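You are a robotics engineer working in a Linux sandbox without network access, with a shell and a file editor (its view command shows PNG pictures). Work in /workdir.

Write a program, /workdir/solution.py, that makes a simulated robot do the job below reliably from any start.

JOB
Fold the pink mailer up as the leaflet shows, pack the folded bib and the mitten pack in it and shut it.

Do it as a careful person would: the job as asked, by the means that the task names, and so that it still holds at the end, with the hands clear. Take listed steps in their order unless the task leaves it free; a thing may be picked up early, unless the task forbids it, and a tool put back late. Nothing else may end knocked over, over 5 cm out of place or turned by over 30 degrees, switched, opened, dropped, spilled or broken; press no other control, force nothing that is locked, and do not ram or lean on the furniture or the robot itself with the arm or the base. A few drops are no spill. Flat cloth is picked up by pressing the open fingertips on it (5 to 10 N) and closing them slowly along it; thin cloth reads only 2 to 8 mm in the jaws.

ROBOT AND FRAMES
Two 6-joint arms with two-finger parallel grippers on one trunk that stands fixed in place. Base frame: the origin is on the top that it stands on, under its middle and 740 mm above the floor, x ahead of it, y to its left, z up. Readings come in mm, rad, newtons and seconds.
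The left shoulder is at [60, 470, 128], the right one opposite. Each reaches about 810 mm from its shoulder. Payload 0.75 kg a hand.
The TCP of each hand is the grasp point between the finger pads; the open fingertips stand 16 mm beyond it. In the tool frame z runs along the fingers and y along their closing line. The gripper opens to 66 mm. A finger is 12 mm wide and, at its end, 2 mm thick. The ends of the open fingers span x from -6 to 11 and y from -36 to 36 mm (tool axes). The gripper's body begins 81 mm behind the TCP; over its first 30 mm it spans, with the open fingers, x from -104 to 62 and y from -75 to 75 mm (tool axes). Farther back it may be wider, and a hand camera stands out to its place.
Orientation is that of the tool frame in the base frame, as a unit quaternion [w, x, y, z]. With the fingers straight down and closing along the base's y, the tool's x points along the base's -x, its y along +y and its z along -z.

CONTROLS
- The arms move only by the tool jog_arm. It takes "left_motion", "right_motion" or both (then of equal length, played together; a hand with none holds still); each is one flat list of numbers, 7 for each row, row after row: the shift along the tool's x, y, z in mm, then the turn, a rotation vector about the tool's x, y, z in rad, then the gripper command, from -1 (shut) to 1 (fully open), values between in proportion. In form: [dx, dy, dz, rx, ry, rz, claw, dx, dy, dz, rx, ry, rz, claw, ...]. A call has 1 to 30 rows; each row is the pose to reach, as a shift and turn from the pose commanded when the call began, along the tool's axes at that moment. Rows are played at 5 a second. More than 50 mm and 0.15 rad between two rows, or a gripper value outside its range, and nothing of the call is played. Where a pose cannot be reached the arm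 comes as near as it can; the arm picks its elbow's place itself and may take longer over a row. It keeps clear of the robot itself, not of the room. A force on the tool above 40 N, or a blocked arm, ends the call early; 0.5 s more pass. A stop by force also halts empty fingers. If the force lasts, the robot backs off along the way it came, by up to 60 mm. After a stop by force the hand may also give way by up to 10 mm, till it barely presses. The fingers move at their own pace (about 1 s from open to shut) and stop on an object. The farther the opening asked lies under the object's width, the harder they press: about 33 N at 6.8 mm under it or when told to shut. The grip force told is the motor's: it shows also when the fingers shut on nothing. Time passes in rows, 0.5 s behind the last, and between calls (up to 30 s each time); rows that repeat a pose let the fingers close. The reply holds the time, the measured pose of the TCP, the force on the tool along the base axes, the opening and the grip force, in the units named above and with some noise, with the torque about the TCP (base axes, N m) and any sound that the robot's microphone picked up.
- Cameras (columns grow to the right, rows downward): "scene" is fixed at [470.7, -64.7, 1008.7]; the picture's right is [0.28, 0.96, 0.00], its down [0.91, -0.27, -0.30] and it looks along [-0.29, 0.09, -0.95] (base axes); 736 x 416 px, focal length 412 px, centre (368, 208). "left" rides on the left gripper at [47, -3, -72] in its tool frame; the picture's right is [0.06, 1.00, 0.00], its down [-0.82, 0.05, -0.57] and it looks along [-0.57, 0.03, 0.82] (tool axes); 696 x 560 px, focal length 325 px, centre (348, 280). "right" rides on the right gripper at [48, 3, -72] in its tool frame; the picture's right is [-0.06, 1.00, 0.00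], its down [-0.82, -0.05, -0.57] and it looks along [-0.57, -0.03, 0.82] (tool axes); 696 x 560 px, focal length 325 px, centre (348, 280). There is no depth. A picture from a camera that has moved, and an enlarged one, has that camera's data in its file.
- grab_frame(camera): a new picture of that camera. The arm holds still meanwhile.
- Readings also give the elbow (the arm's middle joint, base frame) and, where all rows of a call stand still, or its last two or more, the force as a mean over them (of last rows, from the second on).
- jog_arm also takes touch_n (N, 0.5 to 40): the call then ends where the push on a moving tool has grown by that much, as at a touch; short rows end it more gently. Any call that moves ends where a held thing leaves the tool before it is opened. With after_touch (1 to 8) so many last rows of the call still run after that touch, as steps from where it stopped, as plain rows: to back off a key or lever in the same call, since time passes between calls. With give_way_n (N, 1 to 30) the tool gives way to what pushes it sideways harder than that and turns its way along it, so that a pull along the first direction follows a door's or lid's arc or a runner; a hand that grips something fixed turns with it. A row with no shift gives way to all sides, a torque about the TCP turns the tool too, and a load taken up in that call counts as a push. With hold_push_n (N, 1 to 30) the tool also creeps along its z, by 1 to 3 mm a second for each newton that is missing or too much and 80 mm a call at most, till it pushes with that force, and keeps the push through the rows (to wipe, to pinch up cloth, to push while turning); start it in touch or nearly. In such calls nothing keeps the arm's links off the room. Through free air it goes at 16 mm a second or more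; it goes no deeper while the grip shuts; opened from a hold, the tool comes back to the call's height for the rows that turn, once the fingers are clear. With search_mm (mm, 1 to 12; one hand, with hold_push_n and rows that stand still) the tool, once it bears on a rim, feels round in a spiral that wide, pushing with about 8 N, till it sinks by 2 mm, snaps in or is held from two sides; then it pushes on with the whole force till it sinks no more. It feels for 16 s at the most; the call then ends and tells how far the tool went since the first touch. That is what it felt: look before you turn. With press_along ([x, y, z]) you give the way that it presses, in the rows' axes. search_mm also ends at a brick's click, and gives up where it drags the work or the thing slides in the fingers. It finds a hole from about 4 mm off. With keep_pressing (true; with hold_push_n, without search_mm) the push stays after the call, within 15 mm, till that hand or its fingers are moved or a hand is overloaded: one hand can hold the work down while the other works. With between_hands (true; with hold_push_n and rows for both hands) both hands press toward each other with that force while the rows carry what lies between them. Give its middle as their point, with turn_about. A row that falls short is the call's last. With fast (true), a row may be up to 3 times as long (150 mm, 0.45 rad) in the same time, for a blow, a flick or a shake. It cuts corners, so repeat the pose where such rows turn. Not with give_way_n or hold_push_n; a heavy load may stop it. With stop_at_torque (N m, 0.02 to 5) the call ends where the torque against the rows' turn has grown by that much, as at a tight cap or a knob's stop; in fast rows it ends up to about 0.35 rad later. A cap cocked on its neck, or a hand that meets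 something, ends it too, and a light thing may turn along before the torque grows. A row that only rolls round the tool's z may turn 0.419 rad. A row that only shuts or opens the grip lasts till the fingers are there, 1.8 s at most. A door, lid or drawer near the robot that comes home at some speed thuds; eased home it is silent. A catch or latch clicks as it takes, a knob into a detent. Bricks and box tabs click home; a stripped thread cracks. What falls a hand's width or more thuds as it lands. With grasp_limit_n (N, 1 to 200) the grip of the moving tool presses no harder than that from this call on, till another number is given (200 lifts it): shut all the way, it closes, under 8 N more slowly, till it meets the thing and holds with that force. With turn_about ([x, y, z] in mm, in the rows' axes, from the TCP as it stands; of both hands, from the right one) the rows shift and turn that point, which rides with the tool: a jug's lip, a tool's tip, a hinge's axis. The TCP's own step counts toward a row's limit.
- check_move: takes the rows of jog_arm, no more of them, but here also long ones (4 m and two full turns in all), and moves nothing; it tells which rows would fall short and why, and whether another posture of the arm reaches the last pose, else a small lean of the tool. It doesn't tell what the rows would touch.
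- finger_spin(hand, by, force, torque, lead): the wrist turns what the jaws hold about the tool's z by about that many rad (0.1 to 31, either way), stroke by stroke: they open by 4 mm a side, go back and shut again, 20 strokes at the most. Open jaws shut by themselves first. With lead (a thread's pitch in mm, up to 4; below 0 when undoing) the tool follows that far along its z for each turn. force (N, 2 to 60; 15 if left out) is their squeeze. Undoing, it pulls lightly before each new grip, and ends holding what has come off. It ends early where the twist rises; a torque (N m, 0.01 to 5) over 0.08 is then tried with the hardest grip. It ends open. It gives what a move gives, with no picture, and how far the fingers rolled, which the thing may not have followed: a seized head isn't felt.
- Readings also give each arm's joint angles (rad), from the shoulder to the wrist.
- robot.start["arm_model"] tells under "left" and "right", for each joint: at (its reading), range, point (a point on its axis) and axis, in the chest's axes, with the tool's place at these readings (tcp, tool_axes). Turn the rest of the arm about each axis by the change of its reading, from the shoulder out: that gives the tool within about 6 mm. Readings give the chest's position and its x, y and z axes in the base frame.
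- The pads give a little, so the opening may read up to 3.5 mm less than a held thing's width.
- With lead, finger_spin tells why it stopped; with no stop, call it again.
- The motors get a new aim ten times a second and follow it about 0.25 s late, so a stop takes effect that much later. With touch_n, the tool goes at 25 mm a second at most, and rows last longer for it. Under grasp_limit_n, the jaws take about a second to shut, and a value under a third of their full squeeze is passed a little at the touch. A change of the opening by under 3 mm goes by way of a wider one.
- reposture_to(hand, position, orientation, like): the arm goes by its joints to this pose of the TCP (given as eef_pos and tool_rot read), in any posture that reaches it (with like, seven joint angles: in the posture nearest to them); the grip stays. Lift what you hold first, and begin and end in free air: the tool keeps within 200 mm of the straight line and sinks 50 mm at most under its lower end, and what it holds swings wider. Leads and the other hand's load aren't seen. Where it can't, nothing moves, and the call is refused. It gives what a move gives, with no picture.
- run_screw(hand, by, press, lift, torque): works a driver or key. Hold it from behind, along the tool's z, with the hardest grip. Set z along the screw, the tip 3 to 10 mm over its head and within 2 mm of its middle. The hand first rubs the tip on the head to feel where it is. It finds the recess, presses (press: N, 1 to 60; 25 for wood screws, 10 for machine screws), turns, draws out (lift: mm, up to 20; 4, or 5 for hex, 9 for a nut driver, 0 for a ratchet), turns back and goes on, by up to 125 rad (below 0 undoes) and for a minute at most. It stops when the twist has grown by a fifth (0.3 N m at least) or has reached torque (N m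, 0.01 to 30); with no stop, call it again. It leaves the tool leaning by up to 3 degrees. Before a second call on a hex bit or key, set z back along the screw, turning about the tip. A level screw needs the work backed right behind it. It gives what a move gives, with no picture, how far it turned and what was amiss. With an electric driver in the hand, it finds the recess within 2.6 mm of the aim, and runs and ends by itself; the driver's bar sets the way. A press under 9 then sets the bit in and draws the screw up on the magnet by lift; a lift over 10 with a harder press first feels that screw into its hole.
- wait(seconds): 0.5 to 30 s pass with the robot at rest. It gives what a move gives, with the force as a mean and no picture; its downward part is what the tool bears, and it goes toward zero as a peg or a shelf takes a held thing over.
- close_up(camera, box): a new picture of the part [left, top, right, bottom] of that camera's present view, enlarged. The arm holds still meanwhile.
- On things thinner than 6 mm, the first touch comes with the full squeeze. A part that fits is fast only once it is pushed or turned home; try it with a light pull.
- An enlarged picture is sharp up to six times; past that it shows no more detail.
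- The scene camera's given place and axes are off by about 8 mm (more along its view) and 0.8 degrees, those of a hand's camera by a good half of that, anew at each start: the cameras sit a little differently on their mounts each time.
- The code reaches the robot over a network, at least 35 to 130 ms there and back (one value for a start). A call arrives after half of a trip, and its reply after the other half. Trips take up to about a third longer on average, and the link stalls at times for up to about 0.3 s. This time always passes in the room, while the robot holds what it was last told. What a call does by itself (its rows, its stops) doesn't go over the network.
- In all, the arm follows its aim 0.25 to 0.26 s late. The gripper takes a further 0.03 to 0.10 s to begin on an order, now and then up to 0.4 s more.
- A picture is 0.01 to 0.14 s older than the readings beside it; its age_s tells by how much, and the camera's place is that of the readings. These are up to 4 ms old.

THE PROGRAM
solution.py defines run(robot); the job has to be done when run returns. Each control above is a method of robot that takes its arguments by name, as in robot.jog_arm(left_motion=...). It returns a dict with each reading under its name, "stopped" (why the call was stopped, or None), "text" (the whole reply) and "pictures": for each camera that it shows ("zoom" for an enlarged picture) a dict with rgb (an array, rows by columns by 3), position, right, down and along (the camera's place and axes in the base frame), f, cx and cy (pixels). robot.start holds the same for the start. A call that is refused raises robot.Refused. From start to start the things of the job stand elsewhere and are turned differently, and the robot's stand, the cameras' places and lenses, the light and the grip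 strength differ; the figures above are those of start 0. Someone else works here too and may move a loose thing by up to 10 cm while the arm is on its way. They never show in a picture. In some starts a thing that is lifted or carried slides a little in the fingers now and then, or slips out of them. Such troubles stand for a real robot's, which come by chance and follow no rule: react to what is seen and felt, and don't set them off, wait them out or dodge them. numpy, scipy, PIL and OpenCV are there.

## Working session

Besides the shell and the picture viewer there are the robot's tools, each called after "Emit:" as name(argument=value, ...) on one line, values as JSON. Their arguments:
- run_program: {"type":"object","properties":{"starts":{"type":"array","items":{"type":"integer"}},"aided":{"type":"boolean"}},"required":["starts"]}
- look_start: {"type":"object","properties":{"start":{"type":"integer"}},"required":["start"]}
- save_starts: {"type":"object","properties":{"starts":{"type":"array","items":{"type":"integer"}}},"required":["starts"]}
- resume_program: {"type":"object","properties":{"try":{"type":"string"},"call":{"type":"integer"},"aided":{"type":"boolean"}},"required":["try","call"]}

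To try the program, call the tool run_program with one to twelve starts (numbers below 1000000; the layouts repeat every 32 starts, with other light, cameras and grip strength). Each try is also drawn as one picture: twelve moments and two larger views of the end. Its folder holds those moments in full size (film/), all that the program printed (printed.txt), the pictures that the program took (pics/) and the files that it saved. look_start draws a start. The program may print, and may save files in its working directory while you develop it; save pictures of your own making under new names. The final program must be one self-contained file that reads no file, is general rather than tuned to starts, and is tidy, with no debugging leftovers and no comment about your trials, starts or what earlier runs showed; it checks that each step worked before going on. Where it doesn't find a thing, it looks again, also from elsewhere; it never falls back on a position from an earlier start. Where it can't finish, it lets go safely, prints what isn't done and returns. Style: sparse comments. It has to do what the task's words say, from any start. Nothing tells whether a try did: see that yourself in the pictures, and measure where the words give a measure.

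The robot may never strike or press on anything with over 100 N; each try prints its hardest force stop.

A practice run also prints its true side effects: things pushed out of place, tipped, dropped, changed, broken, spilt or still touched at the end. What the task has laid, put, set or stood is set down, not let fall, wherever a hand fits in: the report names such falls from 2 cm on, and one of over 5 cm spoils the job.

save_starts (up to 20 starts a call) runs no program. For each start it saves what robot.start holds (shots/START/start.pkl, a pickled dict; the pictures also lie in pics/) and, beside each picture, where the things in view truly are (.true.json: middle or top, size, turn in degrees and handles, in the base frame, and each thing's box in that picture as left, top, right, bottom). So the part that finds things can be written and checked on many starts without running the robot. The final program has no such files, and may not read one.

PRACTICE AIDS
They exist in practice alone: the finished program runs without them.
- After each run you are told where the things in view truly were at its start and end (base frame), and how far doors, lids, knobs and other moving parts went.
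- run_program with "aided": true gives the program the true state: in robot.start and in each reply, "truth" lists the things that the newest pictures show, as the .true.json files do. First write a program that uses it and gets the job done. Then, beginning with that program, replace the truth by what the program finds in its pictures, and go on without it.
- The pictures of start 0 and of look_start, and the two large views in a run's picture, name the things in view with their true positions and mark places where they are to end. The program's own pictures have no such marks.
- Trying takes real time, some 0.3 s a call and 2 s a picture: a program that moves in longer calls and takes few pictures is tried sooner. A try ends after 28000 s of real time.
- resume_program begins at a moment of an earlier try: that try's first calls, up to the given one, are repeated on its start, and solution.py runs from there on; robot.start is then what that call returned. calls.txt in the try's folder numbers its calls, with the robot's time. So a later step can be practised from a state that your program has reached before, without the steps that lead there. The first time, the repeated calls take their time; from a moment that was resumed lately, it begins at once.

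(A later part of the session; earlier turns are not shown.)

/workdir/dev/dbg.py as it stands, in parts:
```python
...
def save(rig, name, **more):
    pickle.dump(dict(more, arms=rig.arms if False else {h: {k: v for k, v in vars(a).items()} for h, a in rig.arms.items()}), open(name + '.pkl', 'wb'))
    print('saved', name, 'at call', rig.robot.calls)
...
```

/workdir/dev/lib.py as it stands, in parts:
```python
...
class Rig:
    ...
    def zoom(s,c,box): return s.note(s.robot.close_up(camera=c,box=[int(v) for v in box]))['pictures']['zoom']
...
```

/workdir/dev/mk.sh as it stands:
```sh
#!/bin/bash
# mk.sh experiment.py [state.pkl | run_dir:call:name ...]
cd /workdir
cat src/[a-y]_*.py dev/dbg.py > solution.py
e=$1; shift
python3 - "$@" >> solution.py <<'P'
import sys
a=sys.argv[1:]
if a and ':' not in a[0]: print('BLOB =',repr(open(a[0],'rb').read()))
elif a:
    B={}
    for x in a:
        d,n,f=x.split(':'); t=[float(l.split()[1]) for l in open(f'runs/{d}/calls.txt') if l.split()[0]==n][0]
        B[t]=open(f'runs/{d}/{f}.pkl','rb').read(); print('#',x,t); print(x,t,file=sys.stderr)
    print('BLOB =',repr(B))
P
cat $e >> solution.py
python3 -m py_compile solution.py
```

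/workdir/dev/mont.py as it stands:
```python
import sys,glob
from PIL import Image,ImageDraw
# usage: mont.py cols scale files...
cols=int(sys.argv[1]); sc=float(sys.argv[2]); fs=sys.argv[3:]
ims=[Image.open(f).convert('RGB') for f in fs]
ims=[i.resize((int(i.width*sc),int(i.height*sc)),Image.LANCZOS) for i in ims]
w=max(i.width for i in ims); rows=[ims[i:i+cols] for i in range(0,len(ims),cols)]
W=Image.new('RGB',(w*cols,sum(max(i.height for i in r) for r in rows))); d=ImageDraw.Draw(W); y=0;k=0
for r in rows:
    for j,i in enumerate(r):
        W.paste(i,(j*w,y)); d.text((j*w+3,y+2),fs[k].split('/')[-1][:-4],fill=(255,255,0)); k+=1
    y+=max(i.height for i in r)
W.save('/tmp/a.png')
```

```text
truly, parts that move: pink mailer left front ear turns from 90 (shut) to 0 (open) degrees: -0 at the start, -29.7 to 161.7 on the way, 89.5 at the end; pink mailer front wall turns from 90 (shut) to 0 (open) degrees: 0 at the start, 0 to 147.1 on the way, 89.1 at the end; pink mailer right inner wall turns from 90 (shut) to 0 (open) degrees: 0 at the start, -0.1 to 104.1 on the way, 94.6 at the end; pink mailer right wall top turns from 90 (shut) to 0 (open) degrees: 0 at the start, -0.1 to 85 on the way, 84.7 at the end; pink mailer right outer wall turns from 90 (shut) to 0 (open) degrees: -0 at the start, -0 to 90.5 on the way, 89.6 at the end; pink mailer right front ear turns from 90 (shut) to 0 (open) degrees: -0 at the start, -24.1 to 162.6 on the way, 89.5 at the end; pink mailer left outer wall turns from 90 (shut) to 0 (open) degrees: -0 at the start, -0 to 90.5 on the way, 89.6 at the end; pink mailer left wall top turns from 90 (shut) to 0 (open) degrees: 0 at the start, 0 to 86 on the way, 85.7 at the end
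The mailer is packed and shut.

start 723: the program ran to its end; ended at 1077 s after 463 calls; force stops 0; side effects: none; picture: runs/083_start723/film.png
truly, at the start (base frame, mm): pink mailer middle [188.0, 11.0, 2.0], turned 107.0 degrees; folded bib middle [144.0, -290.0, 9.0], turned 169.0 degrees; pink mailer inside top [185.0, 9.0, 3.0], turned 107.0 degrees; mitten pack middle [25.0, 254.0, 9.0], turned -87.0 degrees; pink mailer right front ear middle [238.0, 139.0, 2.0], turned to -0.0 degrees (shut 90.0, open 0.0); pink mailer left inner wall middle [243.0, -171.0, 2.0], turned to 0.0 degrees (shut 90.0, open 0.0); pink mailer left front ear middle [300.0, -69.0, 2.0], turned to -0.0 degrees (shut 90.0, open 0.0); pink mailer left wall top middle [233.0, -138.0, 2.0], turned to 0.0 degrees (shut 90.0, open 0.0); pink mailer front wall middle [270.0, 35.0, 2.0], turned to 0.0 degrees (shut 90.0, open 0.0); pink mailer left outer wall middle [223.0, -104.0, 2.0], turned to -0.0 degrees (shut 90.0, open 0.0); pink mailer right outer wall middle [154.0, 126.0, 2.0], turned to -0.0 degrees (shut 90.0, open 0.0); pink mailer right wall top middle [144.0, 159.0, 2.0], turned to 0.0 degrees (shut 90.0, open 0.0); pink mailer left back ear middle [139.0, -118.0, 2.0], turned to 0.0 degrees (shut 90.0, open 0.0); pink mailer right inner wall middle [134.0, 192.0, 2.0], turned to 0.0 degrees (shut 90.0, open 0.0); pink mailer back wall middle [106.0, -14.0, 2.0], turned to -0.0 degrees (shut 90.0, open 0.0); pink mailer left lid wing middle [55.0, -134.0, 2.0], turned to 0.0 degrees (shut 90.0, open 0.0)
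truly, at the end (base frame, mm): pink mailer middle [232.0, 25.0, 2.0], turned 97.0 degrees; folded bib middle [223.0, 23.0, 12.0], turned -84.0 degrees; pink mailer inside top [228.0, 25.0, 3.0], turned 97.0 degrees; mitten pack middle [220.0, 26.0, 29.0], turned -83.0 degrees; pink mailer right wall top middle [222.0, 110.0, 65.0], turned to 86.7 degrees (shut 90.0, open 0.0); pink mailer right front ear middle [252.0, 113.0, 32.0], turned to 89.5 degrees (shut 90.0, open 0.0); pink mailer right outer wall middle [221.0, 113.0, 33.0], turned to 89.6 degrees (shut 90.0, open 0.0); pink mailer right inner wall middle [222.0, 106.0, 34.0], turned to 92.6 degrees (shut 90.0, open 0.0); pink mailer right lid wing middle [222.0, 100.0, 39.0], turned to 94.9 degrees (shut 90.0, open 0.0); pink mailer left wall top middle [242.0, -59.0, 65.0], turned to 83.3 degrees (shut 90.0, open 0.0); pink mailer left outer wall middle [242.0, -63.0, 33.0], turned to 89.6 degrees (shut 90.0, open 0.0); pink mailer left front ear middle [272.0, -56.0, 32.0], turned to 89.5 degrees (shut 90.0, open 0.0); pink mailer left inner wall middle [241.0, -56.0, 34.0], turned to 96.0 degrees (shut 90.0, open 0.0); pink mailer left back ear middle [212.0, -63.0, 31.0], turned to 89.5 degrees (shut 90.0, open 0.0); pink mailer left lid wing middle [239.0, -50.0, 39.0], turned to 93.7 degrees (shut 90.0, open 0.0); pink mailer lid middle [231.0, 25.0, 62.0], turned to 91.3 degrees (shut 90.0, open 0.0)
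truly, parts that move: pink mailer right front ear turns from 90 (shut) to 0 (open) degrees: -0 at the start, -26 to 156.6 on the way, 89.5 at the end; pink mailer left inner wall turns from 90 (shut) to 0 (open) degrees: 0 at the start, -0.1 to 109.7 on the way, 96 at the end; pink mailer left front ear turns from 90 (shut) to 0 (open) degrees: -0 at the start, -17.5 to 165.1 on the way, 89.5 at the end; pink mailer left wall top turns from 90 (shut) to 0 (open) degrees: 0 at the start, 0 to 83.6 on the way, 83.3 at the end; pink mailer front wall turns from 90 (shut) to 0 (open) degrees: 0 at the start, 0 to 144.6 on the way, 89.1 at the end; pink mailer left outer wall turns from 90 (shut) to 0 (open) degrees: -0 at the start, -0 to 90.4 on the way, 89.6 at the end; pink mailer right outer wall turns from 90 (shut) to 0 (open) degrees: -0 at the start, -0 to 90.4 on the way, 89.6 at the end; pink mailer right wall top turns from 90 (shut) to 0 (open) degrees: 0 at the start, 0 to 87 on the way, 86.7 at the end
The mailer is packed and shut.
```

```bash
cd /workdir; R=runs/083_start718; cat $R/printed.txt; grep -n -i "stop" $R/calls.txt | cut -c1-260 | head; ls $R/film | tr '\n' ' '; sed -n '88,150p' $R/calls.txt | cut -c1-40 | paste - - - ; ls $R/pics/*.png | xargs -n1 basename | sed -n '30,52p' | tr '\n' ' '; grep -n "a hand met something" -B14 solution.py | cut -c1-130
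```

```text
raise the front wall: a hand met something
raise the front wall: a hand met something
The mailer is packed and shut.
00_0s.png 01_35s.png 02_92s.png 03_124s.png 04_176s.png 05_247s.png 06_409s.png 07_561s.png 08_696s.png 09_819s.png 10_1015s.png 11_1172s.png 88 165.2 s jog_arm	89 167.0 s jog_arm	90 170.1 s jog_arm
91 170.8 s reposture_to	92 175.6 s jog_arm	93 176.4 s reposture_to
94 176.5 s close_up	95 176.9 s close_up	96 180.0 s jog_arm
97 184.9 s jog_arm	98 185.9 s jog_arm	99 190.7 s jog_arm
100 190.8 s close_up	101 194.3 s jog_arm	102 196.7 s jog_arm
103 198.7 s jog_arm	104 199.8 s jog_arm	105 201.2 s jog_arm
106 203.2 s jog_arm	107 205.3 s wait	108 207.9 s jog_arm
109 209.1 s jog_arm	110 209.2 s close_up	111 210.8 s jog_arm
112 213.1 s jog_arm	113 214.6 s jog_arm	114 215.6 s jog_arm
115 216.8 s jog_arm	116 218.6 s jog_arm	117 219.6 s jog_arm
118 221.6 s jog_arm	119 223.3 s jog_arm	120 226.4 s jog_arm
121 227.2 s reposture_to	122 232.0 s jog_arm	123 232.8 s reposture_to
124 232.9 s close_up	125 233.3 s close_up	126 236.3 s jog_arm
127 241.1 s jog_arm	128 242.1 s jog_arm	129 246.9 s jog_arm
130 247.0 s close_up	131 250.4 s jog_arm	132 252.8 s jog_arm
133 254.8 s jog_arm	134 257.4 s jog_arm	135 259.0 s jog_arm
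136 261.0 s jog_arm	137 263.4 s jog_arm	138 264.6 s reposture_to
139 266.0 s jog_arm	140 267.6 s jog_arm	141 269.2 s jog_arm
142 271.3 s jog_arm	143 273.5 s jog_arm	144 278.3 s jog_arm
145 283.1 s jog_arm	146 286.3 s jog_arm	147 292.9 s jog_arm
148 299.4 s jog_arm	149 300.4 s jog_arm	150 305.0 s jog_arm
092_zoom.png 093_zoom.png 100_zoom.png 117_zoom.png 118_zoom.png 124_zoom.png 136_zoom.png 152_zoom.png 153_zoom.png 159_zoom.png 190_zoom.png 196_zoom.png 227_zoom.png 228_zoom.png 235_zoom.png 247_zoom.png 269_zoom.png 276_zoom.png 288_zoom.png 309_zoom.png 316_zoom.png 323_zoom.png 349_zoom.png 840-        return self.job.base @ self.mirror @ T @ self.flip
841-
842-    def local(self, T):
843-        return self.mirror @ inv(self.job.base) @ T @ self.flip
844-
845-    def step(self, T, push=NO_PUSH, opening=None, base=None):
846-        axes = (self.job.base if base is None else base) @ self.mirror
847-        return Step(axes @ T @ self.flip, axes[:3, :3] @ push, None if opening is None else grip_for(opening))
848-
849-    def axis(self, direction):
850-        return (self.job.base @ self.mirror)[:3, :3] @ direction
851-
852-    def both(self, speed, paths, hold=1):
853-        if not self.rig.move(speed, hold, **paths):
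854:            raise Failed("a hand met something")
```

```bash
cd /workdir && R=runs/083_start718; sed -n '70,88p' $R/calls.txt | cut -c1-40 | paste - - - -; python3 dev/mont.py 3 0.62 $R/pics/100_zoom.png $R/pics/117_zoom.png $R/pics/124_zoom.png $R/pics/136_zoom.png $R/pics/152_zoom.png $R/pics/159_zoom.png; sed -n 856,900p solution.py; grep -n "def move" -A48 solution.py | sed -n 1,75p | cut -d- -f2- | cut -c1-130
```

```text
70 130.6 s jog_arm	71 132.2 s jog_arm	72 133.7 s jog_arm	73 136.2 s jog_arm
74 136.3 s close_up	75 136.6 s close_up	76 139.7 s jog_arm	77 144.7 s jog_arm
78 145.6 s jog_arm	79 150.4 s jog_arm	80 150.5 s close_up	81 153.8 s jog_arm
82 156.2 s jog_arm	83 157.4 s jog_arm	84 158.4 s jog_arm	85 159.6 s jog_arm
86 161.4 s jog_arm	87 162.3 s jog_arm	88 165.2 s jog_arm	
    def move(self, speed, *steps, hand=None, hold=1):
        self.both(speed, {hand or self.hand: [s if isinstance(s, Step) else self.step(s) for s in steps]}, hold)

    def go(self, T, opening, then=(), hand=None):
        then = [step.T if isinstance(step, Step) else self.world(step) for step in then]
        travel(self.job, hand or self.hand, self.world(T), opening, then)

    @property
    def seat(self):
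        return self.local(self.rig[self.other].target)

    def pinch(self, hand):
        if not 1 < self.rig.grip(hand, 0) < 4.5:
            raise Failed(f"the {hand} hand missed the card")

    def hold(self, R, x, y, force):
        """The other hand presses the card onto the table."""
        T = pose(R, (x, y, 3.5))
        self.go(T @ back(25), 0, [T], hand=self.other)
        self.move(110, T @ back(14), hand=self.other)
        self.move(40, T, self.step(T, -force * Z), hand=self.other)

    def let_go(self):
        self.move(110, self.seat, self.seat @ back(25), hand=self.other)

    def above(self, seat):
        """Clear of the front wall, and of the tuck flap once that hangs over the tray."""
        T = seat @ back(50)
        return pose(rot(Y, 14 * (self.job.angles["flap"] > 20)) @ T[:3, :3], T[:3, 3])

    def clamp(self, stand, seat=CLAMP):
        """The other hand grips the front wall, draws the mailer to a place and presses it onto the table."""
        self.go(self.above(seat), 44, [seat], hand=self.other)
        self.move(80, seat, hand=self.other)
        self.pinch(self.other)
        self.job.base, self.job.angles["front"] = stand, 90
        self.move(60, seat, self.step(seat, CLAMP_PUSH), hand=self.other)

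    def unclamp(self):
        self.move(60, self.seat, hand=self.other)
        self.rig.grip(self.other, 40)
        self.move(110, self.above(self.seat), hand=self.other)
        self.job.angles["front"] = 89 if self.job.angles["left outer"] > 78 else 85


341:    def move(self, speed, hold=1, **paths):
        """Straight lines through the given steps or poses, at speed mm/s."""
        tracks = {hand: [] for hand in paths}
        now = {hand: (self[hand].target, self[hand].aim, self[hand].push, self[hand].grip) for hand in paths}
        turn = min(0.1, 0.03 + speed / 1000)
        for i in range(max(map(len, paths.values()))):
            goals = {hand: path[min(i, len(path) - 1)] for hand, path in paths.items()}
            goals = {hand: goal if isinstance(goal, Step) else Step(goal) for hand, goal in goals.items()}
            count = 1
            for hand, goal in goals.items():
                shift, angle = apart(now[hand][0], goal.T)
                rise = np.linalg.norm(goal.push - now[hand][2])
                count = max(count, int(max(shift / (speed / 5), angle / turn, rise / 1.5) + 0.99))
            for hand, goal in goals.items():
                T, q, push, grip = now[hand]
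                grip = grip if goal.grip is None else goal.grip
                for t in np.arange(1, count + 1) / count:
                    q, miss = self[hand].solve(blend(T, goal.T, t), q)
                    if miss > 3:
                        raise Failed(f"the {hand} hand cannot reach {np.round(goal.T[:3, 3])}")
                    tracks[hand].append((q, push + (goal.push - push) * t, grip))
                now[hand] = goal.T, q, goal.push, grip
        return self.play(tracks, hold)

    def allows(self, hand, first, *then):
        """Asks whether the arm keeps clear of the robot on the way to a pose and through the further ones."""
        arm, rows = self[hand], []
        try:
            goal = arm.posture(first, then)
        except Failed:
            return False
        for q in [arm.aim + (goal - arm.aim) * t for t in np.linspace(0.1, 1, 10)] + [arm.solve(T, goal)[0] for T in then]:
            step = inv(arm.command) @ arm.nominal(q)
            rows += [*step[:3, 3], *logm(step[:3, :3]), 1]
        return "short" not in self.robot.check_move(**{hand + "_motion": [float(v) for v in rows]})["text"]

    def grip(self, hand, opening, **options):
        arm = self[hand]
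        self.play({hand: [(arm.aim, arm.push, grip_for(opening))]}, hold=2 + int(abs(arm.opening - opening) / 14), **options)
        return arm.opening

    def swing(self, goals, grip=None):
        """Through free air, by the joints."""
        count = 1
        for hand, q in goals.items():
            arm = self[hand]
            if q[4] * arm.aim[4] < 0.05:
                self.anchor(hand, q + (arm.aim - q) * min(1, 0.02 / (abs(arm.aim - q).max() + 1e-6)))
            way = [arm.nominal(arm.aim + (q - arm.aim) * t) for t in np.linspace(0, 1, 9)]
-
856:    def move(self, speed, *steps, hand=None, hold=1):
        self.both(speed, {hand or self.hand: [s if isinstance(s, Step) else self.step(s) for s in steps]}, hold)

    def go(self, T, opening, then=(), hand=None):
        then = [step.T if isinstance(step, Step) else self.world(step) for step in then]
        travel(self.job, hand or self.hand, self.world(T), opening, then)

    @property
    def seat(self):
        return self.local(self.rig[self.other].target)

    def pinch(self, hand):
        if not 1 < self.rig.grip(hand, 0) < 4.5:
            raise Failed(f"the {hand} hand missed the card")

    def hold(self, R, x, y, force):
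        """The other hand presses the card onto the table."""
        T = pose(R, (x, y, 3.5))
        self.go(T @ back(25), 0, [T], hand=self.other)
        self.move(110, T @ back(14), hand=self.other)
        self.move(40, T, self.step(T, -force * Z), hand=self.other)

    def let_go(self):
        self.move(110, self.seat, self.seat @ back(25), hand=self.other)
```

View /tmp/a.png

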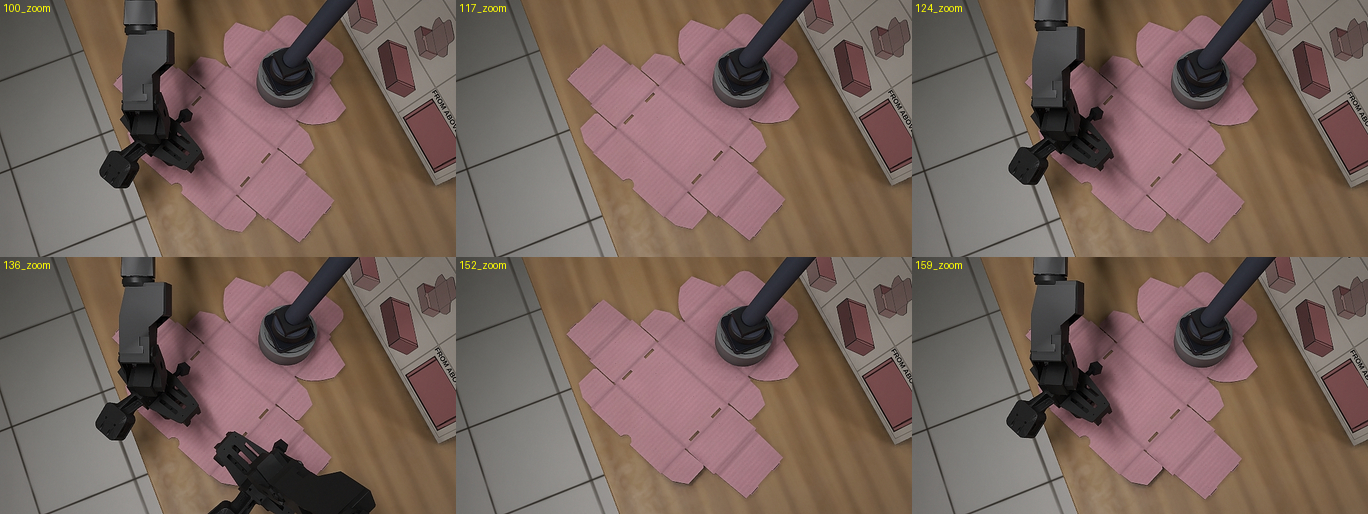

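```bash
cd /workdir && for d in runs/0{58,60,66,72,73}_*; do grep -h " edge \| pry " $d/log.txt 2>/dev/null | sed -E 's/.* (edge|pry) ([lr]) .* F([0-9]+)\/([0-9]+).*/\2 \3 \4/' | awk -v d=${d#runs/} '{h=($1=="l")?$3:$2; p=($1=="l")?$2:$3; if(h>H)H=h; if(p>P)P=p} END{if(NR)printf "%d/%d:%s\n",H,P,substr(d,10)}'; done | sort -rn | tr '\n' ' '; echo; grep -n "def play" -A32 src/b_arm.py | cut -d- -f2- | cut -c1-130; cat dev/x10.py
```

```text
34/27:207 33/28:318 33/25:114 32/31:221 32/30:306 32/30:303 32/29:111 31/29:311 31/28:239 31/26:218 31/26:212 31/24:110 30/28:317 30/27:220 30/27:215 30/25:313 30/25:219 30/25:217 30/25:126 30/25:101 30/24:319 30/24:213 30/23:316 30/21:117 29/27:61 29/26:314 29/26:216 29/22:102 29/22:100 29/18:214 28/27:103 28/24:305 28/24:304 28/23:113 28/23:106 27/24:58 26/26:52 26/25:40 26/24:66 26/24:33 26/23:55 25/26:75 25/26:53 25/24:86 25/24:64 25/24:63 25/23:89 25/23:83 25/23:76 25/23:73 25/22:92 25/22:67 25/22:50 25/21:38 24/25:45 24/22:42 24/19:91 
199:    def play(self, tracks, hold=1, **options):
        """Run lists of (joints, push, grip); tells whether they ran to their end."""
        count = max(map(len, tracks.values())) + hold
        for first in range(0, count, 30):
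            motions, last = {}, {}
            for hand, track in tracks.items():
                arm, rows = self[hand], []
                last[hand] = arm.command
                for i in range(first, min(count, first + 30)):
                    wanted = arm.row(*track[min(i, len(track) - 1)])
                    last[hand] = blend(last[hand], wanted, 1 / max(1, *np.divide(apart(last[hand], wanted), LONGEST_ROW)))
                    step = inv(arm.command) @ last[hand]
                    rows += [*step[:3, 3], *logm(step[:3, :3]), arm.grip]
                motions[hand + "_motion"] = [float(v) for v in rows]
            self.take(self.robot.jog_arm(**motions, **options))
            for hand in tracks:
                self[hand].command = last[hand]
            if self.reply["stopped"] or "out of reach" in self.reply["text"]:
                rest = {hand: [(arm.aim, arm.push, arm.grip)] for hand, arm in self.arms.items()}
                for arm in self.arms.values():
                    arm.rebase()
                slip = re.search(r"row (\d+).*left the tool", self.reply["stopped"] or "")
                if slip:
                    row = max(first + int(slip[1]) - 2, 0)
                    rest.update({hand: track[min(row, len(track) - 1):] for hand, track in tracks.items()})
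                    gaps = [apart(self[hand].tip, self[hand].tip_at(rest[hand][0][0])) for hand in tracks]
                    if np.less(gaps, (25, 0.1)).all():
                        return self.play(rest, hold, **options)
                return False
        return True

    def move(self, speed, hold=1, **paths):
        """Straight lines through the given steps or poses, at speed mm/s."""
def run(robot):
    global steps
    every = steps
    steps = lambda job: list(every(job))[:2]
    main(begin(robot))
```

```bash
cd /workdir && sed 's/\[:2\]/[:3]/' dev/x10.py > dev/x11.py && dev/mk.sh dev/x11.py && tail -5 solution.py
```

```text
def run(robot):
    global steps
    every = steps
    steps = lambda job: list(every(job))[:3]
    main(begin(robot))
```

Emit:
run_program(starts=[718], aided=true)

```text
start 718: the program ran to its end; ended at 246 s after 126 calls; force stops 0; side effects: none; picture: runs/084_start718/film.png
truly, at the start (base frame, mm): pink mailer middle [150.0, 59.0, 2.0], turned 117.0 degrees; folded bib middle [194.0, -278.0, 9.0], turned 87.0 degrees; pink mailer inside top [146.0, 57.0, 3.0], turned 117.0 degrees; mitten pack middle [163.0, 290.0, 9.0], turned -37.0 degrees; pink mailer left front ear middle [274.0, -1.0, 2.0], turned to -0.0 degrees (shut 90.0, open 0.0); pink mailer left inner wall middle [234.0, -110.0, 2.0], turned to 0.0 degrees (shut 90.0, open 0.0); pink mailer left wall top middle [219.0, -79.0, 2.0], turned to 0.0 degrees (shut 90.0, open 0.0); pink mailer left outer wall middle [203.0, -48.0, 2.0], turned to -0.0 degrees (shut 90.0, open 0.0); pink mailer front wall middle [226.0, 97.0, 2.0], turned to 0.0 degrees (shut 90.0, open 0.0); pink mailer left back ear middle [123.0, -76.0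, 2.0], turned to 0.0 degrees (shut 90.0, open 0.0); pink mailer right front ear middle [176.0, 194.0, 2.0], turned to -0.0 degrees (shut 90.0, open 0.0); pink mailer back wall middle [73.0, 21.0, 2.0], turned to -0.0 degrees (shut 90.0, open 0.0); pink mailer left lid wing middle [43.0, -106.0, 2.0], turned to 0.0 degrees (shut 90.0, open 0.0); pink mailer right outer wall middle [96.0, 166.0, 2.0], turned to -0.0 degrees (shut 90.0, open 0.0); pink mailer right wall top middle [81.0, 198.0, 2.0], turned to 0.0 degrees (shut 90.0, open 0.0); pink mailer right inner wall middle [65.0, 228.0, 2.0], turned to 0.0 degrees (shut 90.0, open 0.0)
truly, at the end (base frame, mm): pink mailer middle [204.0, -3.0, 2.0], turned 82.0 degrees; folded bib middle [227.0, -454.0, 9.0], turned -1.0 degrees; pink mailer inside top [200.0, -2.0, 3.0], turned 82.0 degrees; mitten pack middle [229.0, 451.0, 9.0], turned 0.0 degrees; pink mailer right inner wall middle [231.0, 184.0, 3.0], turned to 0.1 degrees (shut 90.0, open 0.0); pink mailer left inner wall middle [177.0, -190.0, 2.0], turned to -0.1 degrees (shut 90.0, open 0.0); pink mailer right wall top middle [226.0, 151.0, 2.0], turned to 1.0 degrees (shut 90.0, open 0.0); pink mailer left front ear middle [248.0, -119.0, 31.0], turned to -9.3 degrees (shut 90.0, open 0.0); pink mailer left wall top middle [182.0, -156.0, 2.0], turned to 0.2 degrees (shut 90.0, open 0.0); pink mailer right front ear middle [277.0, 96.0, 31.0], turned to -3.6 degrees (shut 90.0, open 0.0); pink mailer right outer wall middle [221.0, 116.0, 2.0], turned to 0.6 degrees (shut 90.0, open 0.0); pink mailer left outer wall middle [187.0, -122.0, 2.0], turned to 0.1 degrees (shut 90.0, open 0.0); pink mailer right back ear middle [136.0, 117.0, 2.0], turned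 to 1.4 degrees (shut 90.0, open 0.0); pink mailer left back ear middle [105.0, -98.0, 2.0], turned to -0.0 degrees (shut 90.0, open 0.0); pink mailer right lid wing middle [50.0, 121.0, 2.0], turned to 1.4 degrees (shut 90.0, open 0.0); pink mailer front wall middle [260.0, -11.0, 33.0], turned to 85.0 degrees (shut 90.0, open 0.0)
truly, parts that move: pink mailer left front ear turns from 90 (shut) to 0 (open) degrees: -0 at the start, -24.1 to -0 on the way, -9.3 at the end; pink mailer left inner wall turns from 90 (shut) to 0 (open) degrees: 0 at the start, -0.1 to 0 on the way, -0.1 at the end; pink mailer left wall top turns from 90 (shut) to 0 (open) degrees: 0 at the start, 0 to 0.2 on the way, 0.2 at the end; pink mailer left outer wall turns from 90 (shut) to 0 (open) degrees: -0 at the start, -0 to 0.1 on the way, 0.1 at the end; pink mailer front wall turns from 90 (shut) to 0 (open) degrees: 0 at the start, -0.1 to 147.1 on the way, 85 at the end; pink mailer left back ear turns from 90 (shut) to 0 (open) degrees: 0 at the start, 0 to 0 on the way, -0 at the end; pink mailer right front ear turns from 90 (shut) to 0 (open) degrees: -0 at the start, -29.2 to 40.5 on the way, -3.6 at the end; pink mailer back wall turns from 90 (shut) to 0 (open) degrees: -0 at the start, -0.1 to -0 on the way, -0 at the end
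```

```bash
cd /workdir && cp dev/final79.py solution.py; R=$(ls -d runs/*_start718 | tail -1); echo $R; sed -n '/raise the front/,$p' $R/log.txt | cut -c1-170 | head -40
```

```text
runs/084_start718
== raise the front wall (1) call 84 t=143
#85 look x1 151,59,27 ag0.99 lfe=0 | 
#90 look x1 151,59,27 ag0.99  | 
#93 edge l 78,103,12 e -1,-1,-1 P 0,-12,-5 F25/30 134.3,0.5 | 
#94 pry l 78,103,12 e -1,-1,0 P 0,-13,-3 F27/32 133.6,0.6 | 
#96 pried l 78,91,43 e 0,3,-4 P 0,-10,-8 F17/30 | B151,58,2 Rfront_ear=33
#100 look x1 151,59,27 ag0.99  | Rfront_ear=15
#103 edge l 78,103,12 e -1,-14,6 P 0,-12,-5 F7/30 121.2,6.8 | Rfront_ear=26
#106 TIGHT l 78,115,47 e -2,-1,1 P 0,0,0 F2/27 w36 2.2,7.0,2.0 | Rfront_ear=17
#112 pinched l 87,99,14 e -2,0,1 P 0,0,0 F9/27 w2 | Rfront_ear=40
#118 rolled l 29,101,25 e 4,3,1 P 0,0,-8 F8/2 w2 | B202,1,4 -11° t2 Lfront_ear=-24 Rback_ear=2 Rfront_ear=-29 Rlid_wing=1 Router=2 front=147
#126 look x1 205,-2,-8 ag0.99 front=86 | B204,-3,2 -8° Lfront_ear=-9 Rback_ear=1 Rfront_ear=-4 Router=1 Rtop=1 front=85
The mailer is packed and shut.
```

```bash
cd /workdir && cmp solution.py dev/final79.py && echo "clean file in place"; grep -nE "open\(|pickle|truth|import " solution.py | cut -c1-100
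```

```text
clean file in place
6:import re
7:from collections import defaultdict
8:from contextlib import suppress
9:from functools import partial
11:import cv2
12:import numpy as np
13:from scipy.optimize import least_squares
14:from scipy.spatial import cKDTree
15:from scipy.spatial.transform import Rotation
```

Emit:
run_program(starts=[724,725,726,727])

```text
start 724: the program ran to its end; ended at 1049 s after 455 calls; force stops 0; side effects: none; picture: runs/085_start724/film.png
truly, at the start (base frame, mm): pink mailer middle [152.0, -13.0, 2.0], turned 107.0 degrees; folded bib middle [110.0, -302.0, 9.0], turned 113.0 degrees; pink mailer inside top [148.0, -14.0, 3.0], turned 107.0 degrees; mitten pack middle [57.0, 288.0, 9.0], turned 30.0 degrees; pink mailer front wall middle [233.0, 12.0, 2.0], turned to 0.0 degrees (shut 90.0, open 0.0); pink mailer right front ear middle [199.0, 116.0, 2.0], turned to -0.0 degrees (shut 90.0, open 0.0); pink mailer left inner wall middle [208.0, -194.0, 2.0], turned to 0.0 degrees (shut 90.0, open 0.0); pink mailer left front ear middle [264.0, -92.0, 2.0], turned to -0.0 degrees (shut 90.0, open 0.0); pink mailer left wall top middle [198.0, -161.0, 2.0], turned to 0.0 degrees (shut 90.0, open 0.0); pink mailer left outer wall middle [188.0, -128.0, 2.0], turned to -0.0 degrees (shut 90.0, open 0.0); pink mailer right outer wall middle [116.0, 101.0, 2.0], turned to -0.0 degrees (shut 90.0, open 0.0); pink mailer right wall top middle [105.0, 135.0, 2.0], turned to 0.0 degrees (shut 90.0, open 0.0); pink mailer left back ear middle [104.0, -142.0, 2.0], turned to 0.0 degrees (shut 90.0, open 0.0); pink mailer right inner wall middle [95.0, 167.0, 2.0], turned to 0.0 degrees (shut 90.0, open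 0.0); pink mailer back wall middle [70.0, -39.0, 2.0], turned to -0.0 degrees (shut 90.0, open 0.0); pink mailer right back ear middle [39.0, 66.0, 2.0], turned to 0.0 degrees (shut 90.0, open 0.0)
truly, at the end (base frame, mm): pink mailer middle [228.0, 23.0, 2.0], turned 98.0 degrees; folded bib middle [220.0, 17.0, 12.0], turned 97.0 degrees; pink mailer inside top [224.0, 22.0, 3.0], turned 98.0 degrees; mitten pack middle [218.0, 20.0, 29.0], turned 98.0 degrees; pink mailer right wall top middle [217.0, 107.0, 65.0], turned to 85.3 degrees (shut 90.0, open 0.0); pink mailer right front ear middle [247.0, 111.0, 32.0], turned to 89.5 degrees (shut 90.0, open 0.0); pink mailer right outer wall middle [216.0, 110.0, 33.0], turned to 89.6 degrees (shut 90.0, open 0.0); pink mailer right inner wall middle [217.0, 103.0, 34.0], turned to 94.1 degrees (shut 90.0, open 0.0); pink mailer right lid wing middle [217.0, 98.0, 39.0], turned to 91.9 degrees (shut 90.0, open 0.0); pink mailer left wall top middle [239.0, -62.0, 65.0], turned to 84.2 degrees (shut 90.0, open 0.0); pink mailer left outer wall middle [240.0, -65.0, 33.0], turned to 89.6 degrees (shut 90.0, open 0.0); pink mailer left back ear middle [210.0, -66.0, 31.0], turned to 89.5 degrees (shut 90.0, open 0.0); pink mailer left inner wall middle [239.0, -58.0, 34.0], turned to 95.1 degrees (shut 90.0, open 0.0); pink mailer left lid wing middle [237.0, -54.0, 39.0], turned to 90.3 degrees (shut 90.0, open 0.0); pink mailer lid middle [228.0, 23.0, 62.0], turned to 91.3 degrees (shut 90.0, open 0.0); pink mailer front wall middle [282.0, 30.0, 33.0], turned to 89.1 degrees (shut 90.0, open 0.0)
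truly, parts that move: pink mailer front wall turns from 90 (shut) to 0 (open) degrees: 0 at the start, -0.1 to 147.2 on the way, 89.1 at the end; pink mailer right front ear turns from 90 (shut) to 0 (open) degrees: -0 at the start, -30.3 to 163.1 on the way, 89.5 at the end; pink mailer left inner wall turns from 90 (shut) to 0 (open) degrees: 0 at the start, -0.1 to 103.5 on the way, 95.1 at the end; pink mailer left front ear turns from 90 (shut) to 0 (open) degrees: -0 at the start, -24.4 to 161.2 on the way, 89.5 at the end; pink mailer left wall top turns from 90 (shut) to 0 (open) degrees: 0 at the start, 0 to 84.4 on the way, 84.2 at the end; pink mailer left outer wall turns from 90 (shut) to 0 (open) degrees: -0 at the start, -0.1 to 90.4 on the way, 89.6 at the end; pink mailer right outer wall turns from 90 (shut) to 0 (open) degrees: -0 at the start, -0 to 90.5 on the way, 89.6 at the end; pink mailer right wall top turns from 90 (shut) to 0 (open) degrees: 0 at the start, 0 to 85.4 on the way, 85.3 at the end
The mailer is packed and shut.

start 725: the program ran to its end; ended at 1040 s after 439 calls; force stops 0; side effects: none; picture: runs/085_start725/film.png
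truly, at the start (base frame, mm): pink mailer middle [245.0, -27.0, 2.0], turned 124.0 degrees; folded bib middle [197.0, -513.0, 9.0], turned 76.0 degrees; pink mailer inside top [241.0, -29.0, 3.0], turned 124.0 degrees; mitten pack middle [10.0, 189.0, 9.0], turned -12.0 degrees; pink mailer front wall middle [316.0, 21.0, 2.0], turned to 0.0 degrees (shut 90.0, open 0.0); pink mailer left front ear middle [375.0, -70.0, 2.0], turned to -0.0 degrees (shut 90.0, open 0.0); pink mailer left outer wall middle [312.0, -126.0, 2.0], turned to -0.0 degrees (shut 90.0, open 0.0); pink mailer back wall middle [174.0, -75.0, 2.0], turned to -0.0 degrees (shut 90.0, open 0.0); pink mailer right front ear middle [254.0, 110.0, 2.0], turned to -0.0 degrees (shut 90.0, open 0.0); pink mailer right outer wall middle [178.0, 73.0, 2.0], turned to -0.0 degrees (shut 90.0, open 0.0); pink mailer left wall top middle [331.0, -155.0, 2.0], turned to 0.0 degrees (shut 90.0, open 0.0); pink mailer left back ear middle [236.0, -164.0, 2.0], turned to 0.0 degrees (shut 90.0, open 0.0); pink mailer right back ear middle [114.0, 17.0, 2.0], turned to 0.0 degrees (shut 90.0, open 0.0); pink mailer right wall top middle [158.0, 102.0, 2.0], turned to 0.0 degrees (shut 90.0, open 0.0); pink mailer left inner wall middle [350.0, -184.0, 2.0], turned to 0.0 degrees (shut 90.0, open 0.0); pink mailer right inner wall middle [139.0, 130.0, 2.0], turned to 0.0 degrees (shut 90.0, open 0.0)
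truly, at the end (base frame, mm): pink mailer middle [229.0, 20.0, 2.0], turned 97.0 degrees; folded bib middle [221.0, 17.0, 12.0], turned 98.0 degrees; pink mailer inside top [225.0, 19.0, 3.0], turned 97.0 degrees; mitten pack middle [220.0, 21.0, 29.0], turned -82.0 degrees; pink mailer right wall top middle [218.0, 104.0, 65.0], turned to 85.0 degrees (shut 90.0, open 0.0); pink mailer right front ear middle [248.0, 108.0, 32.0], turned to 89.7 degrees (shut 90.0, open 0.0); pink mailer right outer wall middle [218.0, 107.0, 33.0], turned to 89.6 degrees (shut 90.0, open 0.0); pink mailer right inner wall middle [218.0, 100.0, 34.0], turned to 94.3 degrees (shut 90.0, open 0.0); pink mailer right lid wing middle [218.0, 95.0, 39.0], turned to 92.4 degrees (shut 90.0, open 0.0); pink mailer left wall top middle [240.0, -65.0, 65.0], turned to 83.7 degrees (shut 90.0, open 0.0); pink mailer left outer wall middle [240.0, -68.0, 33.0], turned to 89.6 degrees (shut 90.0, open 0.0); pink mailer left inner wall middle [239.0, -61.0, 34.0], turned to 95.6 degrees (shut 90.0, open 0.0); pink mailer left back ear middle [211.0, -69.0, 31.0], turned to 89.5 degrees (shut 90.0, open 0.0); pink mailer left lid wing middle [237.0, -55.0, 39.0], turned to 94.5 degrees (shut 90.0, open 0.0); pink mailer lid middle [229.0, 20.0, 62.0], turned to 91.3 degrees (shut 90.0, open 0.0); pink mailer front wall middle [283.0, 27.0, 33.0], turned to 89.1 degrees (shut 90.0, open 0.0)
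truly, parts that move: pink mailer front wall turns from 90 (shut) to 0 (open) degrees: 0 at the start, -0.1 to 147.1 on the way, 89.1 at the end; pink mailer left front ear turns from 90 (shut) to 0 (open) degrees: -0 at the start, -24.2 to 158.7 on the way, 89.5 at the end; pink mailer left outer wall turns from 90 (shut) to 0 (open) degrees: -0 at the start, -0 to 90.5 on the way, 89.6 at the end; pink mailer back wall turns from 90 (shut) to 0 (open) degrees: -0 at the start, -1.9 to 149.3 on the way, 91.2 at the end; pink mailer right front ear turns from 90 (shut) to 0 (open) degrees: -0 at the start, -30.1 to 159.1 on the way, 89.7 at the end; pink mailer right outer wall turns from 90 (shut) to 0 (open) degrees: -0 at the start, -0 to 90.4 on the way, 89.6 at the end; pink mailer left wall top turns from 90 (shut) to 0 (open) degrees: 0 at the start, 0 to 83.8 on the way, 83.7 at the end; pink mailer left back ear turns from 90 (shut) to 0 (open) degrees: 0 at the start, -32.8 to 160.7 on the way, 89.5 at the end
The mailer is packed and shut.

start 726: the program ran to its end; ended at 1030 s after 432 calls; force stops 0; side effects: none; picture: runs/085_start726/film.png
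truly, at the start (base frame, mm): pink mailer middle [198.0, -5.0, 2.0], turned 76.0 degrees; folded bib middle [156.0, -318.0, 9.0], turned 104.0 degrees; pink mailer inside top [194.0, -4.0, 3.0], turned 76.0 degrees; mitten pack middle [189.0, 279.0, 9.0], turned 45.0 degrees; pink mailer left front ear middle [253.0, -131.0, 2.0], turned to -0.0 degrees (shut 90.0, open 0.0); pink mailer right front ear middle [306.0, 80.0, 2.0], turned to -0.0 degrees (shut 90.0, open 0.0); pink mailer front wall middle [281.0, -26.0, 2.0], turned to 0.0 degrees (shut 90.0, open 0.0); pink mailer left outer wall middle [169.0, -121.0, 2.0], turned to -0.0 degrees (shut 90.0, open 0.0); pink mailer right outer wall middle [228.0, 111.0, 2.0], turned to -0.0 degrees (shut 90.0, open 0.0); pink mailer right wall top middle [236.0, 145.0, 2.0], turned to 0.0 degrees (shut 90.0, open 0.0); pink mailer left wall top middle [160.0, -155.0, 2.0], turned to 0.0 degrees (shut 90.0, open 0.0); pink mailer right inner wall middle [245.0, 178.0, 2.0], turned to 0.0 degrees (shut 90.0, open 0.0); pink mailer left inner wall middle [151.0, -188.0, 2.0], turned to 0.0 degrees (shut 90.0, open 0.0); pink mailer left back ear middle [90.0, -90.0, 2.0], turned to 0.0 degrees (shut 90.0, open 0.0); pink mailer right back ear middle [143.0, 121.0, 2.0], turned to 0.0 degrees (shut 90.0, open 0.0); pink mailer back wall middle [115.0, 16.0, 2.0], turned to -0.0 degrees (shut 90.0, open 0.0)
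truly, at the end (base frame, mm): pink mailer middle [227.0, 25.0, 2.0], turned 97.0 degrees; folded bib middle [219.0, 22.0, 12.0], turned 96.0 degrees; pink mailer inside top [223.0, 24.0, 3.0], turned 97.0 degrees; mitten pack middle [217.0, 25.0, 29.0], turned 96.0 degrees; pink mailer right wall top middle [217.0, 109.0, 65.0], turned to 84.0 degrees (shut 90.0, open 0.0); pink mailer right front ear middle [248.0, 113.0, 32.0], turned to 89.5 degrees (shut 90.0, open 0.0); pink mailer right outer wall middle [217.0, 113.0, 33.0], turned to 89.6 degrees (shut 90.0, open 0.0); pink mailer right inner wall middle [218.0, 106.0, 34.0], turned to 95.3 degrees (shut 90.0, open 0.0); pink mailer right lid wing middle [217.0, 99.0, 39.0], turned to 95.0 degrees (shut 90.0, open 0.0); pink mailer left wall top middle [238.0, -60.0, 65.0], turned to 83.6 degrees (shut 90.0, open 0.0); pink mailer left outer wall middle [238.0, -63.0, 33.0], turned to 89.6 degrees (shut 90.0, open 0.0); pink mailer left front ear middle [268.0, -56.0, 32.0], turned to 89.5 degrees (shut 90.0, open 0.0); pink mailer left inner wall middle [237.0, -56.0, 34.0], turned to 95.7 degrees (shut 90.0, open 0.0); pink mailer left back ear middle [208.0, -63.0, 31.0], turned to 89.5 degrees (shut 90.0, open 0.0); pink mailer left lid wing middle [236.0, -52.0, 39.0], turned to 90.5 degrees (shut 90.0, open 0.0); pink mailer lid middle [227.0, 25.0, 62.0], turned to 91.3 degrees (shut 90.0, open 0.0)
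truly, parts that move: pink mailer left front ear turns from 90 (shut) to 0 (open) degrees: -0 at the start, -30.8 to 157.7 on the way, 89.5 at the end; pink mailer right front ear turns from 90 (shut) to 0 (open) degrees: -0 at the start, -24.4 to 161 on the way, 89.5 at the end; pink mailer front wall turns from 90 (shut) to 0 (open) degrees: 0 at the start, 0 to 147.2 on the way, 89.1 at the end; pink mailer left outer wall turns from 90 (shut) to 0 (open) degrees: -0 at the start, -0 to 90.4 on the way, 89.6 at the end; pink mailer right outer wall turns from 90 (shut) to 0 (open) degrees: -0 at the start, -0 to 90.5 on the way, 89.6 at the end; pink mailer right wall top turns from 90 (shut) to 0 (open) degrees: 0 at the start, -0.1 to 84.6 on the way, 84 at the end; pink mailer left wall top turns from 90 (shut) to 0 (open) degrees: 0 at the start, 0 to 84 on the way, 83.6 at the end; pink mailer right inner wall turns from 90 (shut) to 0 (open) degrees: 0 at the start, -0.2 to 104.4 on the way, 95.3 at the end
The mailer is packed and shut.

start 727: the program ran to its end; ended at 1063 s after 432 calls; force stops 0; side effects: none; picture: runs/085_start727/film.png
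truly, at the start (base frame, mm): pink mailer middle [183.0, -31.0, 2.0], turned 67.0 degrees; folded bib middle [277.0, -399.0, 9.0], turned -126.0 degrees; pink mailer inside top [179.0, -29.0, 3.0], turned 67.0 degrees; mitten pack middle [247.0, 270.0, 9.0], turned 30.0 degrees; pink mailer right front ear middle [303.0, 36.0, 2.0], turned to -0.0 degrees (shut 90.0, open 0.0); pink mailer right wall top middle [243.0, 111.0, 2.0], turned to 0.0 degrees (shut 90.0, open 0.0); pink mailer right outer wall middle [230.0, 79.0, 2.0], turned to -0.0 degrees (shut 90.0, open 0.0); pink mailer right inner wall middle [257.0, 143.0, 2.0], turned to 0.0 degrees (shut 90.0, open 0.0); pink mailer front wall middle [261.0, -64.0, 2.0], turned to 0.0 degrees (shut 90.0, open 0.0); pink mailer left front ear middle [217.0, -164.0, 2.0], turned to -0.0 degrees (shut 90.0, open 0.0); pink mailer right back ear middle [148.0, 102.0, 2.0], turned to 0.0 degrees (shut 90.0, open 0.0); pink mailer back wall middle [104.0, 3.0, 2.0], turned to -0.0 degrees (shut 90.0, open 0.0); pink mailer left outer wall middle [136.0, -141.0, 2.0], turned to -0.0 degrees (shut 90.0, open 0.0); pink mailer left wall top middle [122.0, -173.0, 2.0], turned to 0.0 degrees (shut 90.0, open 0.0); pink mailer left inner wall middle [108.0, -205.0, 2.0], turned to 0.0 degrees (shut 90.0, open 0.0); pink mailer right lid wing middle [66.0, 128.0, 2.0], turned to 0.0 degrees (shut 90.0, open 0.0)
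truly, at the end (base frame, mm): pink mailer middle [237.0, 29.0, 2.0], turned 97.0 degrees; folded bib middle [228.0, 26.0, 12.0], turned -84.0 degrees; pink mailer inside top [233.0, 29.0, 3.0], turned 97.0 degrees; mitten pack middle [227.0, 28.0, 29.0], turned -83.0 degrees; pink mailer right wall top middle [226.0, 114.0, 65.0], turned to 87.8 degrees (shut 90.0, open 0.0); pink mailer right front ear middle [256.0, 118.0, 32.0], turned to 89.5 degrees (shut 90.0, open 0.0); pink mailer right outer wall middle [225.0, 117.0, 33.0], turned to 89.6 degrees (shut 90.0, open 0.0); pink mailer right inner wall middle [226.0, 110.0, 34.0], turned to 91.5 degrees (shut 90.0, open 0.0); pink mailer right lid wing middle [226.0, 105.0, 39.0], turned to 91.1 degrees (shut 90.0, open 0.0); pink mailer left wall top middle [248.0, -55.0, 65.0], turned to 81.7 degrees (shut 90.0, open 0.0); pink mailer left outer wall middle [248.0, -58.0, 33.0], turned to 89.6 degrees (shut 90.0, open 0.0); pink mailer left front ear middle [278.0, -51.0, 32.0], turned to 89.5 degrees (shut 90.0, open 0.0); pink mailer left inner wall middle [247.0, -51.0, 35.0], turned to 97.6 degrees (shut 90.0, open 0.0); pink mailer left back ear middle [218.0, -59.0, 31.0], turned to 89.5 degrees (shut 90.0, open 0.0); pink mailer left lid wing middle [245.0, -45.0, 39.0], turned to 94.6 degrees (shut 90.0, open 0.0); pink mailer lid middle [236.0, 29.0, 62.0], turned to 91.3 degrees (shut 90.0, open 0.0)
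truly, parts that move: pink mailer right front ear turns from 90 (shut) to 0 (open) degrees: -0 at the start, -24.5 to 159.7 on the way, 89.5 at the end; pink mailer right wall top turns from 90 (shut) to 0 (open) degrees: 0 at the start, 0 to 89.4 on the way, 87.8 at the end; pink mailer right outer wall turns from 90 (shut) to 0 (open) degrees: -0 at the start, -0 to 90.5 on the way, 89.6 at the end; pink mailer right inner wall turns from 90 (shut) to 0 (open) degrees: 0 at the start, 0 to 109.2 on the way, 91.5 at the end; pink mailer front wall turns from 90 (shut) to 0 (open) degrees: 0 at the start, 0 to 147.2 on the way, 89.1 at the end; pink mailer left front ear turns from 90 (shut) to 0 (open) degrees: -0 at the start, -30 to 160.1 on the way, 89.5 at the end; pink mailer right back ear turns from 90 (shut) to 0 (open) degrees: 0 at the start, -34.3 to 161.3 on the way, 89.5 at the end; pink mailer back wall turns from 90 (shut) to 0 (open) degrees: -0 at the start, -1.4 to 149.6 on the way, 91.2 at the end
The mailer is packed and shut.
```

```bash
cd /workdir && cmp solution.py dev/final79.py && python3 - <<'E'
import glob
from PIL import Image,ImageDraw
runs=sorted(glob.glob('runs/08[235]_*')); W=Image.new('RGB',(6*220,4*160)); d=ImageDraw.Draw(W)
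for i,r in enumerate(runs):
    im=Image.open(sorted(glob.glob(r+'/pics/*zoom.png'))[-1]).convert('RGB'); w,h=im.size; cw=min(w,int(h*1.375)); im=im.crop(((w-cw)//2,0,(w+cw)//2,h)); im.thumbnail((220,160))
    W.paste(im,(i%6*220,i//6*160)); d.text((i%6*220+3,i//6*160+2),r[-3:],fill=(255,255,0))
W.save('/tmp/a.png'); print(len(runs))
E
```

```text
22
```

View /tmp/a.png

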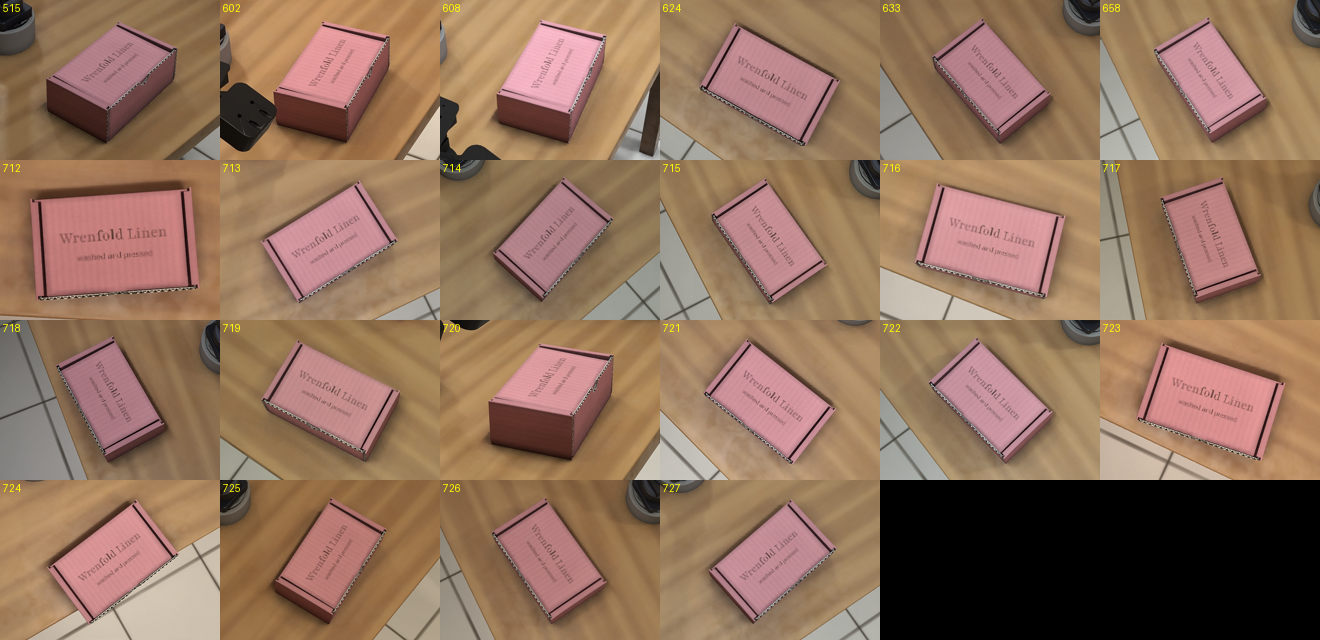

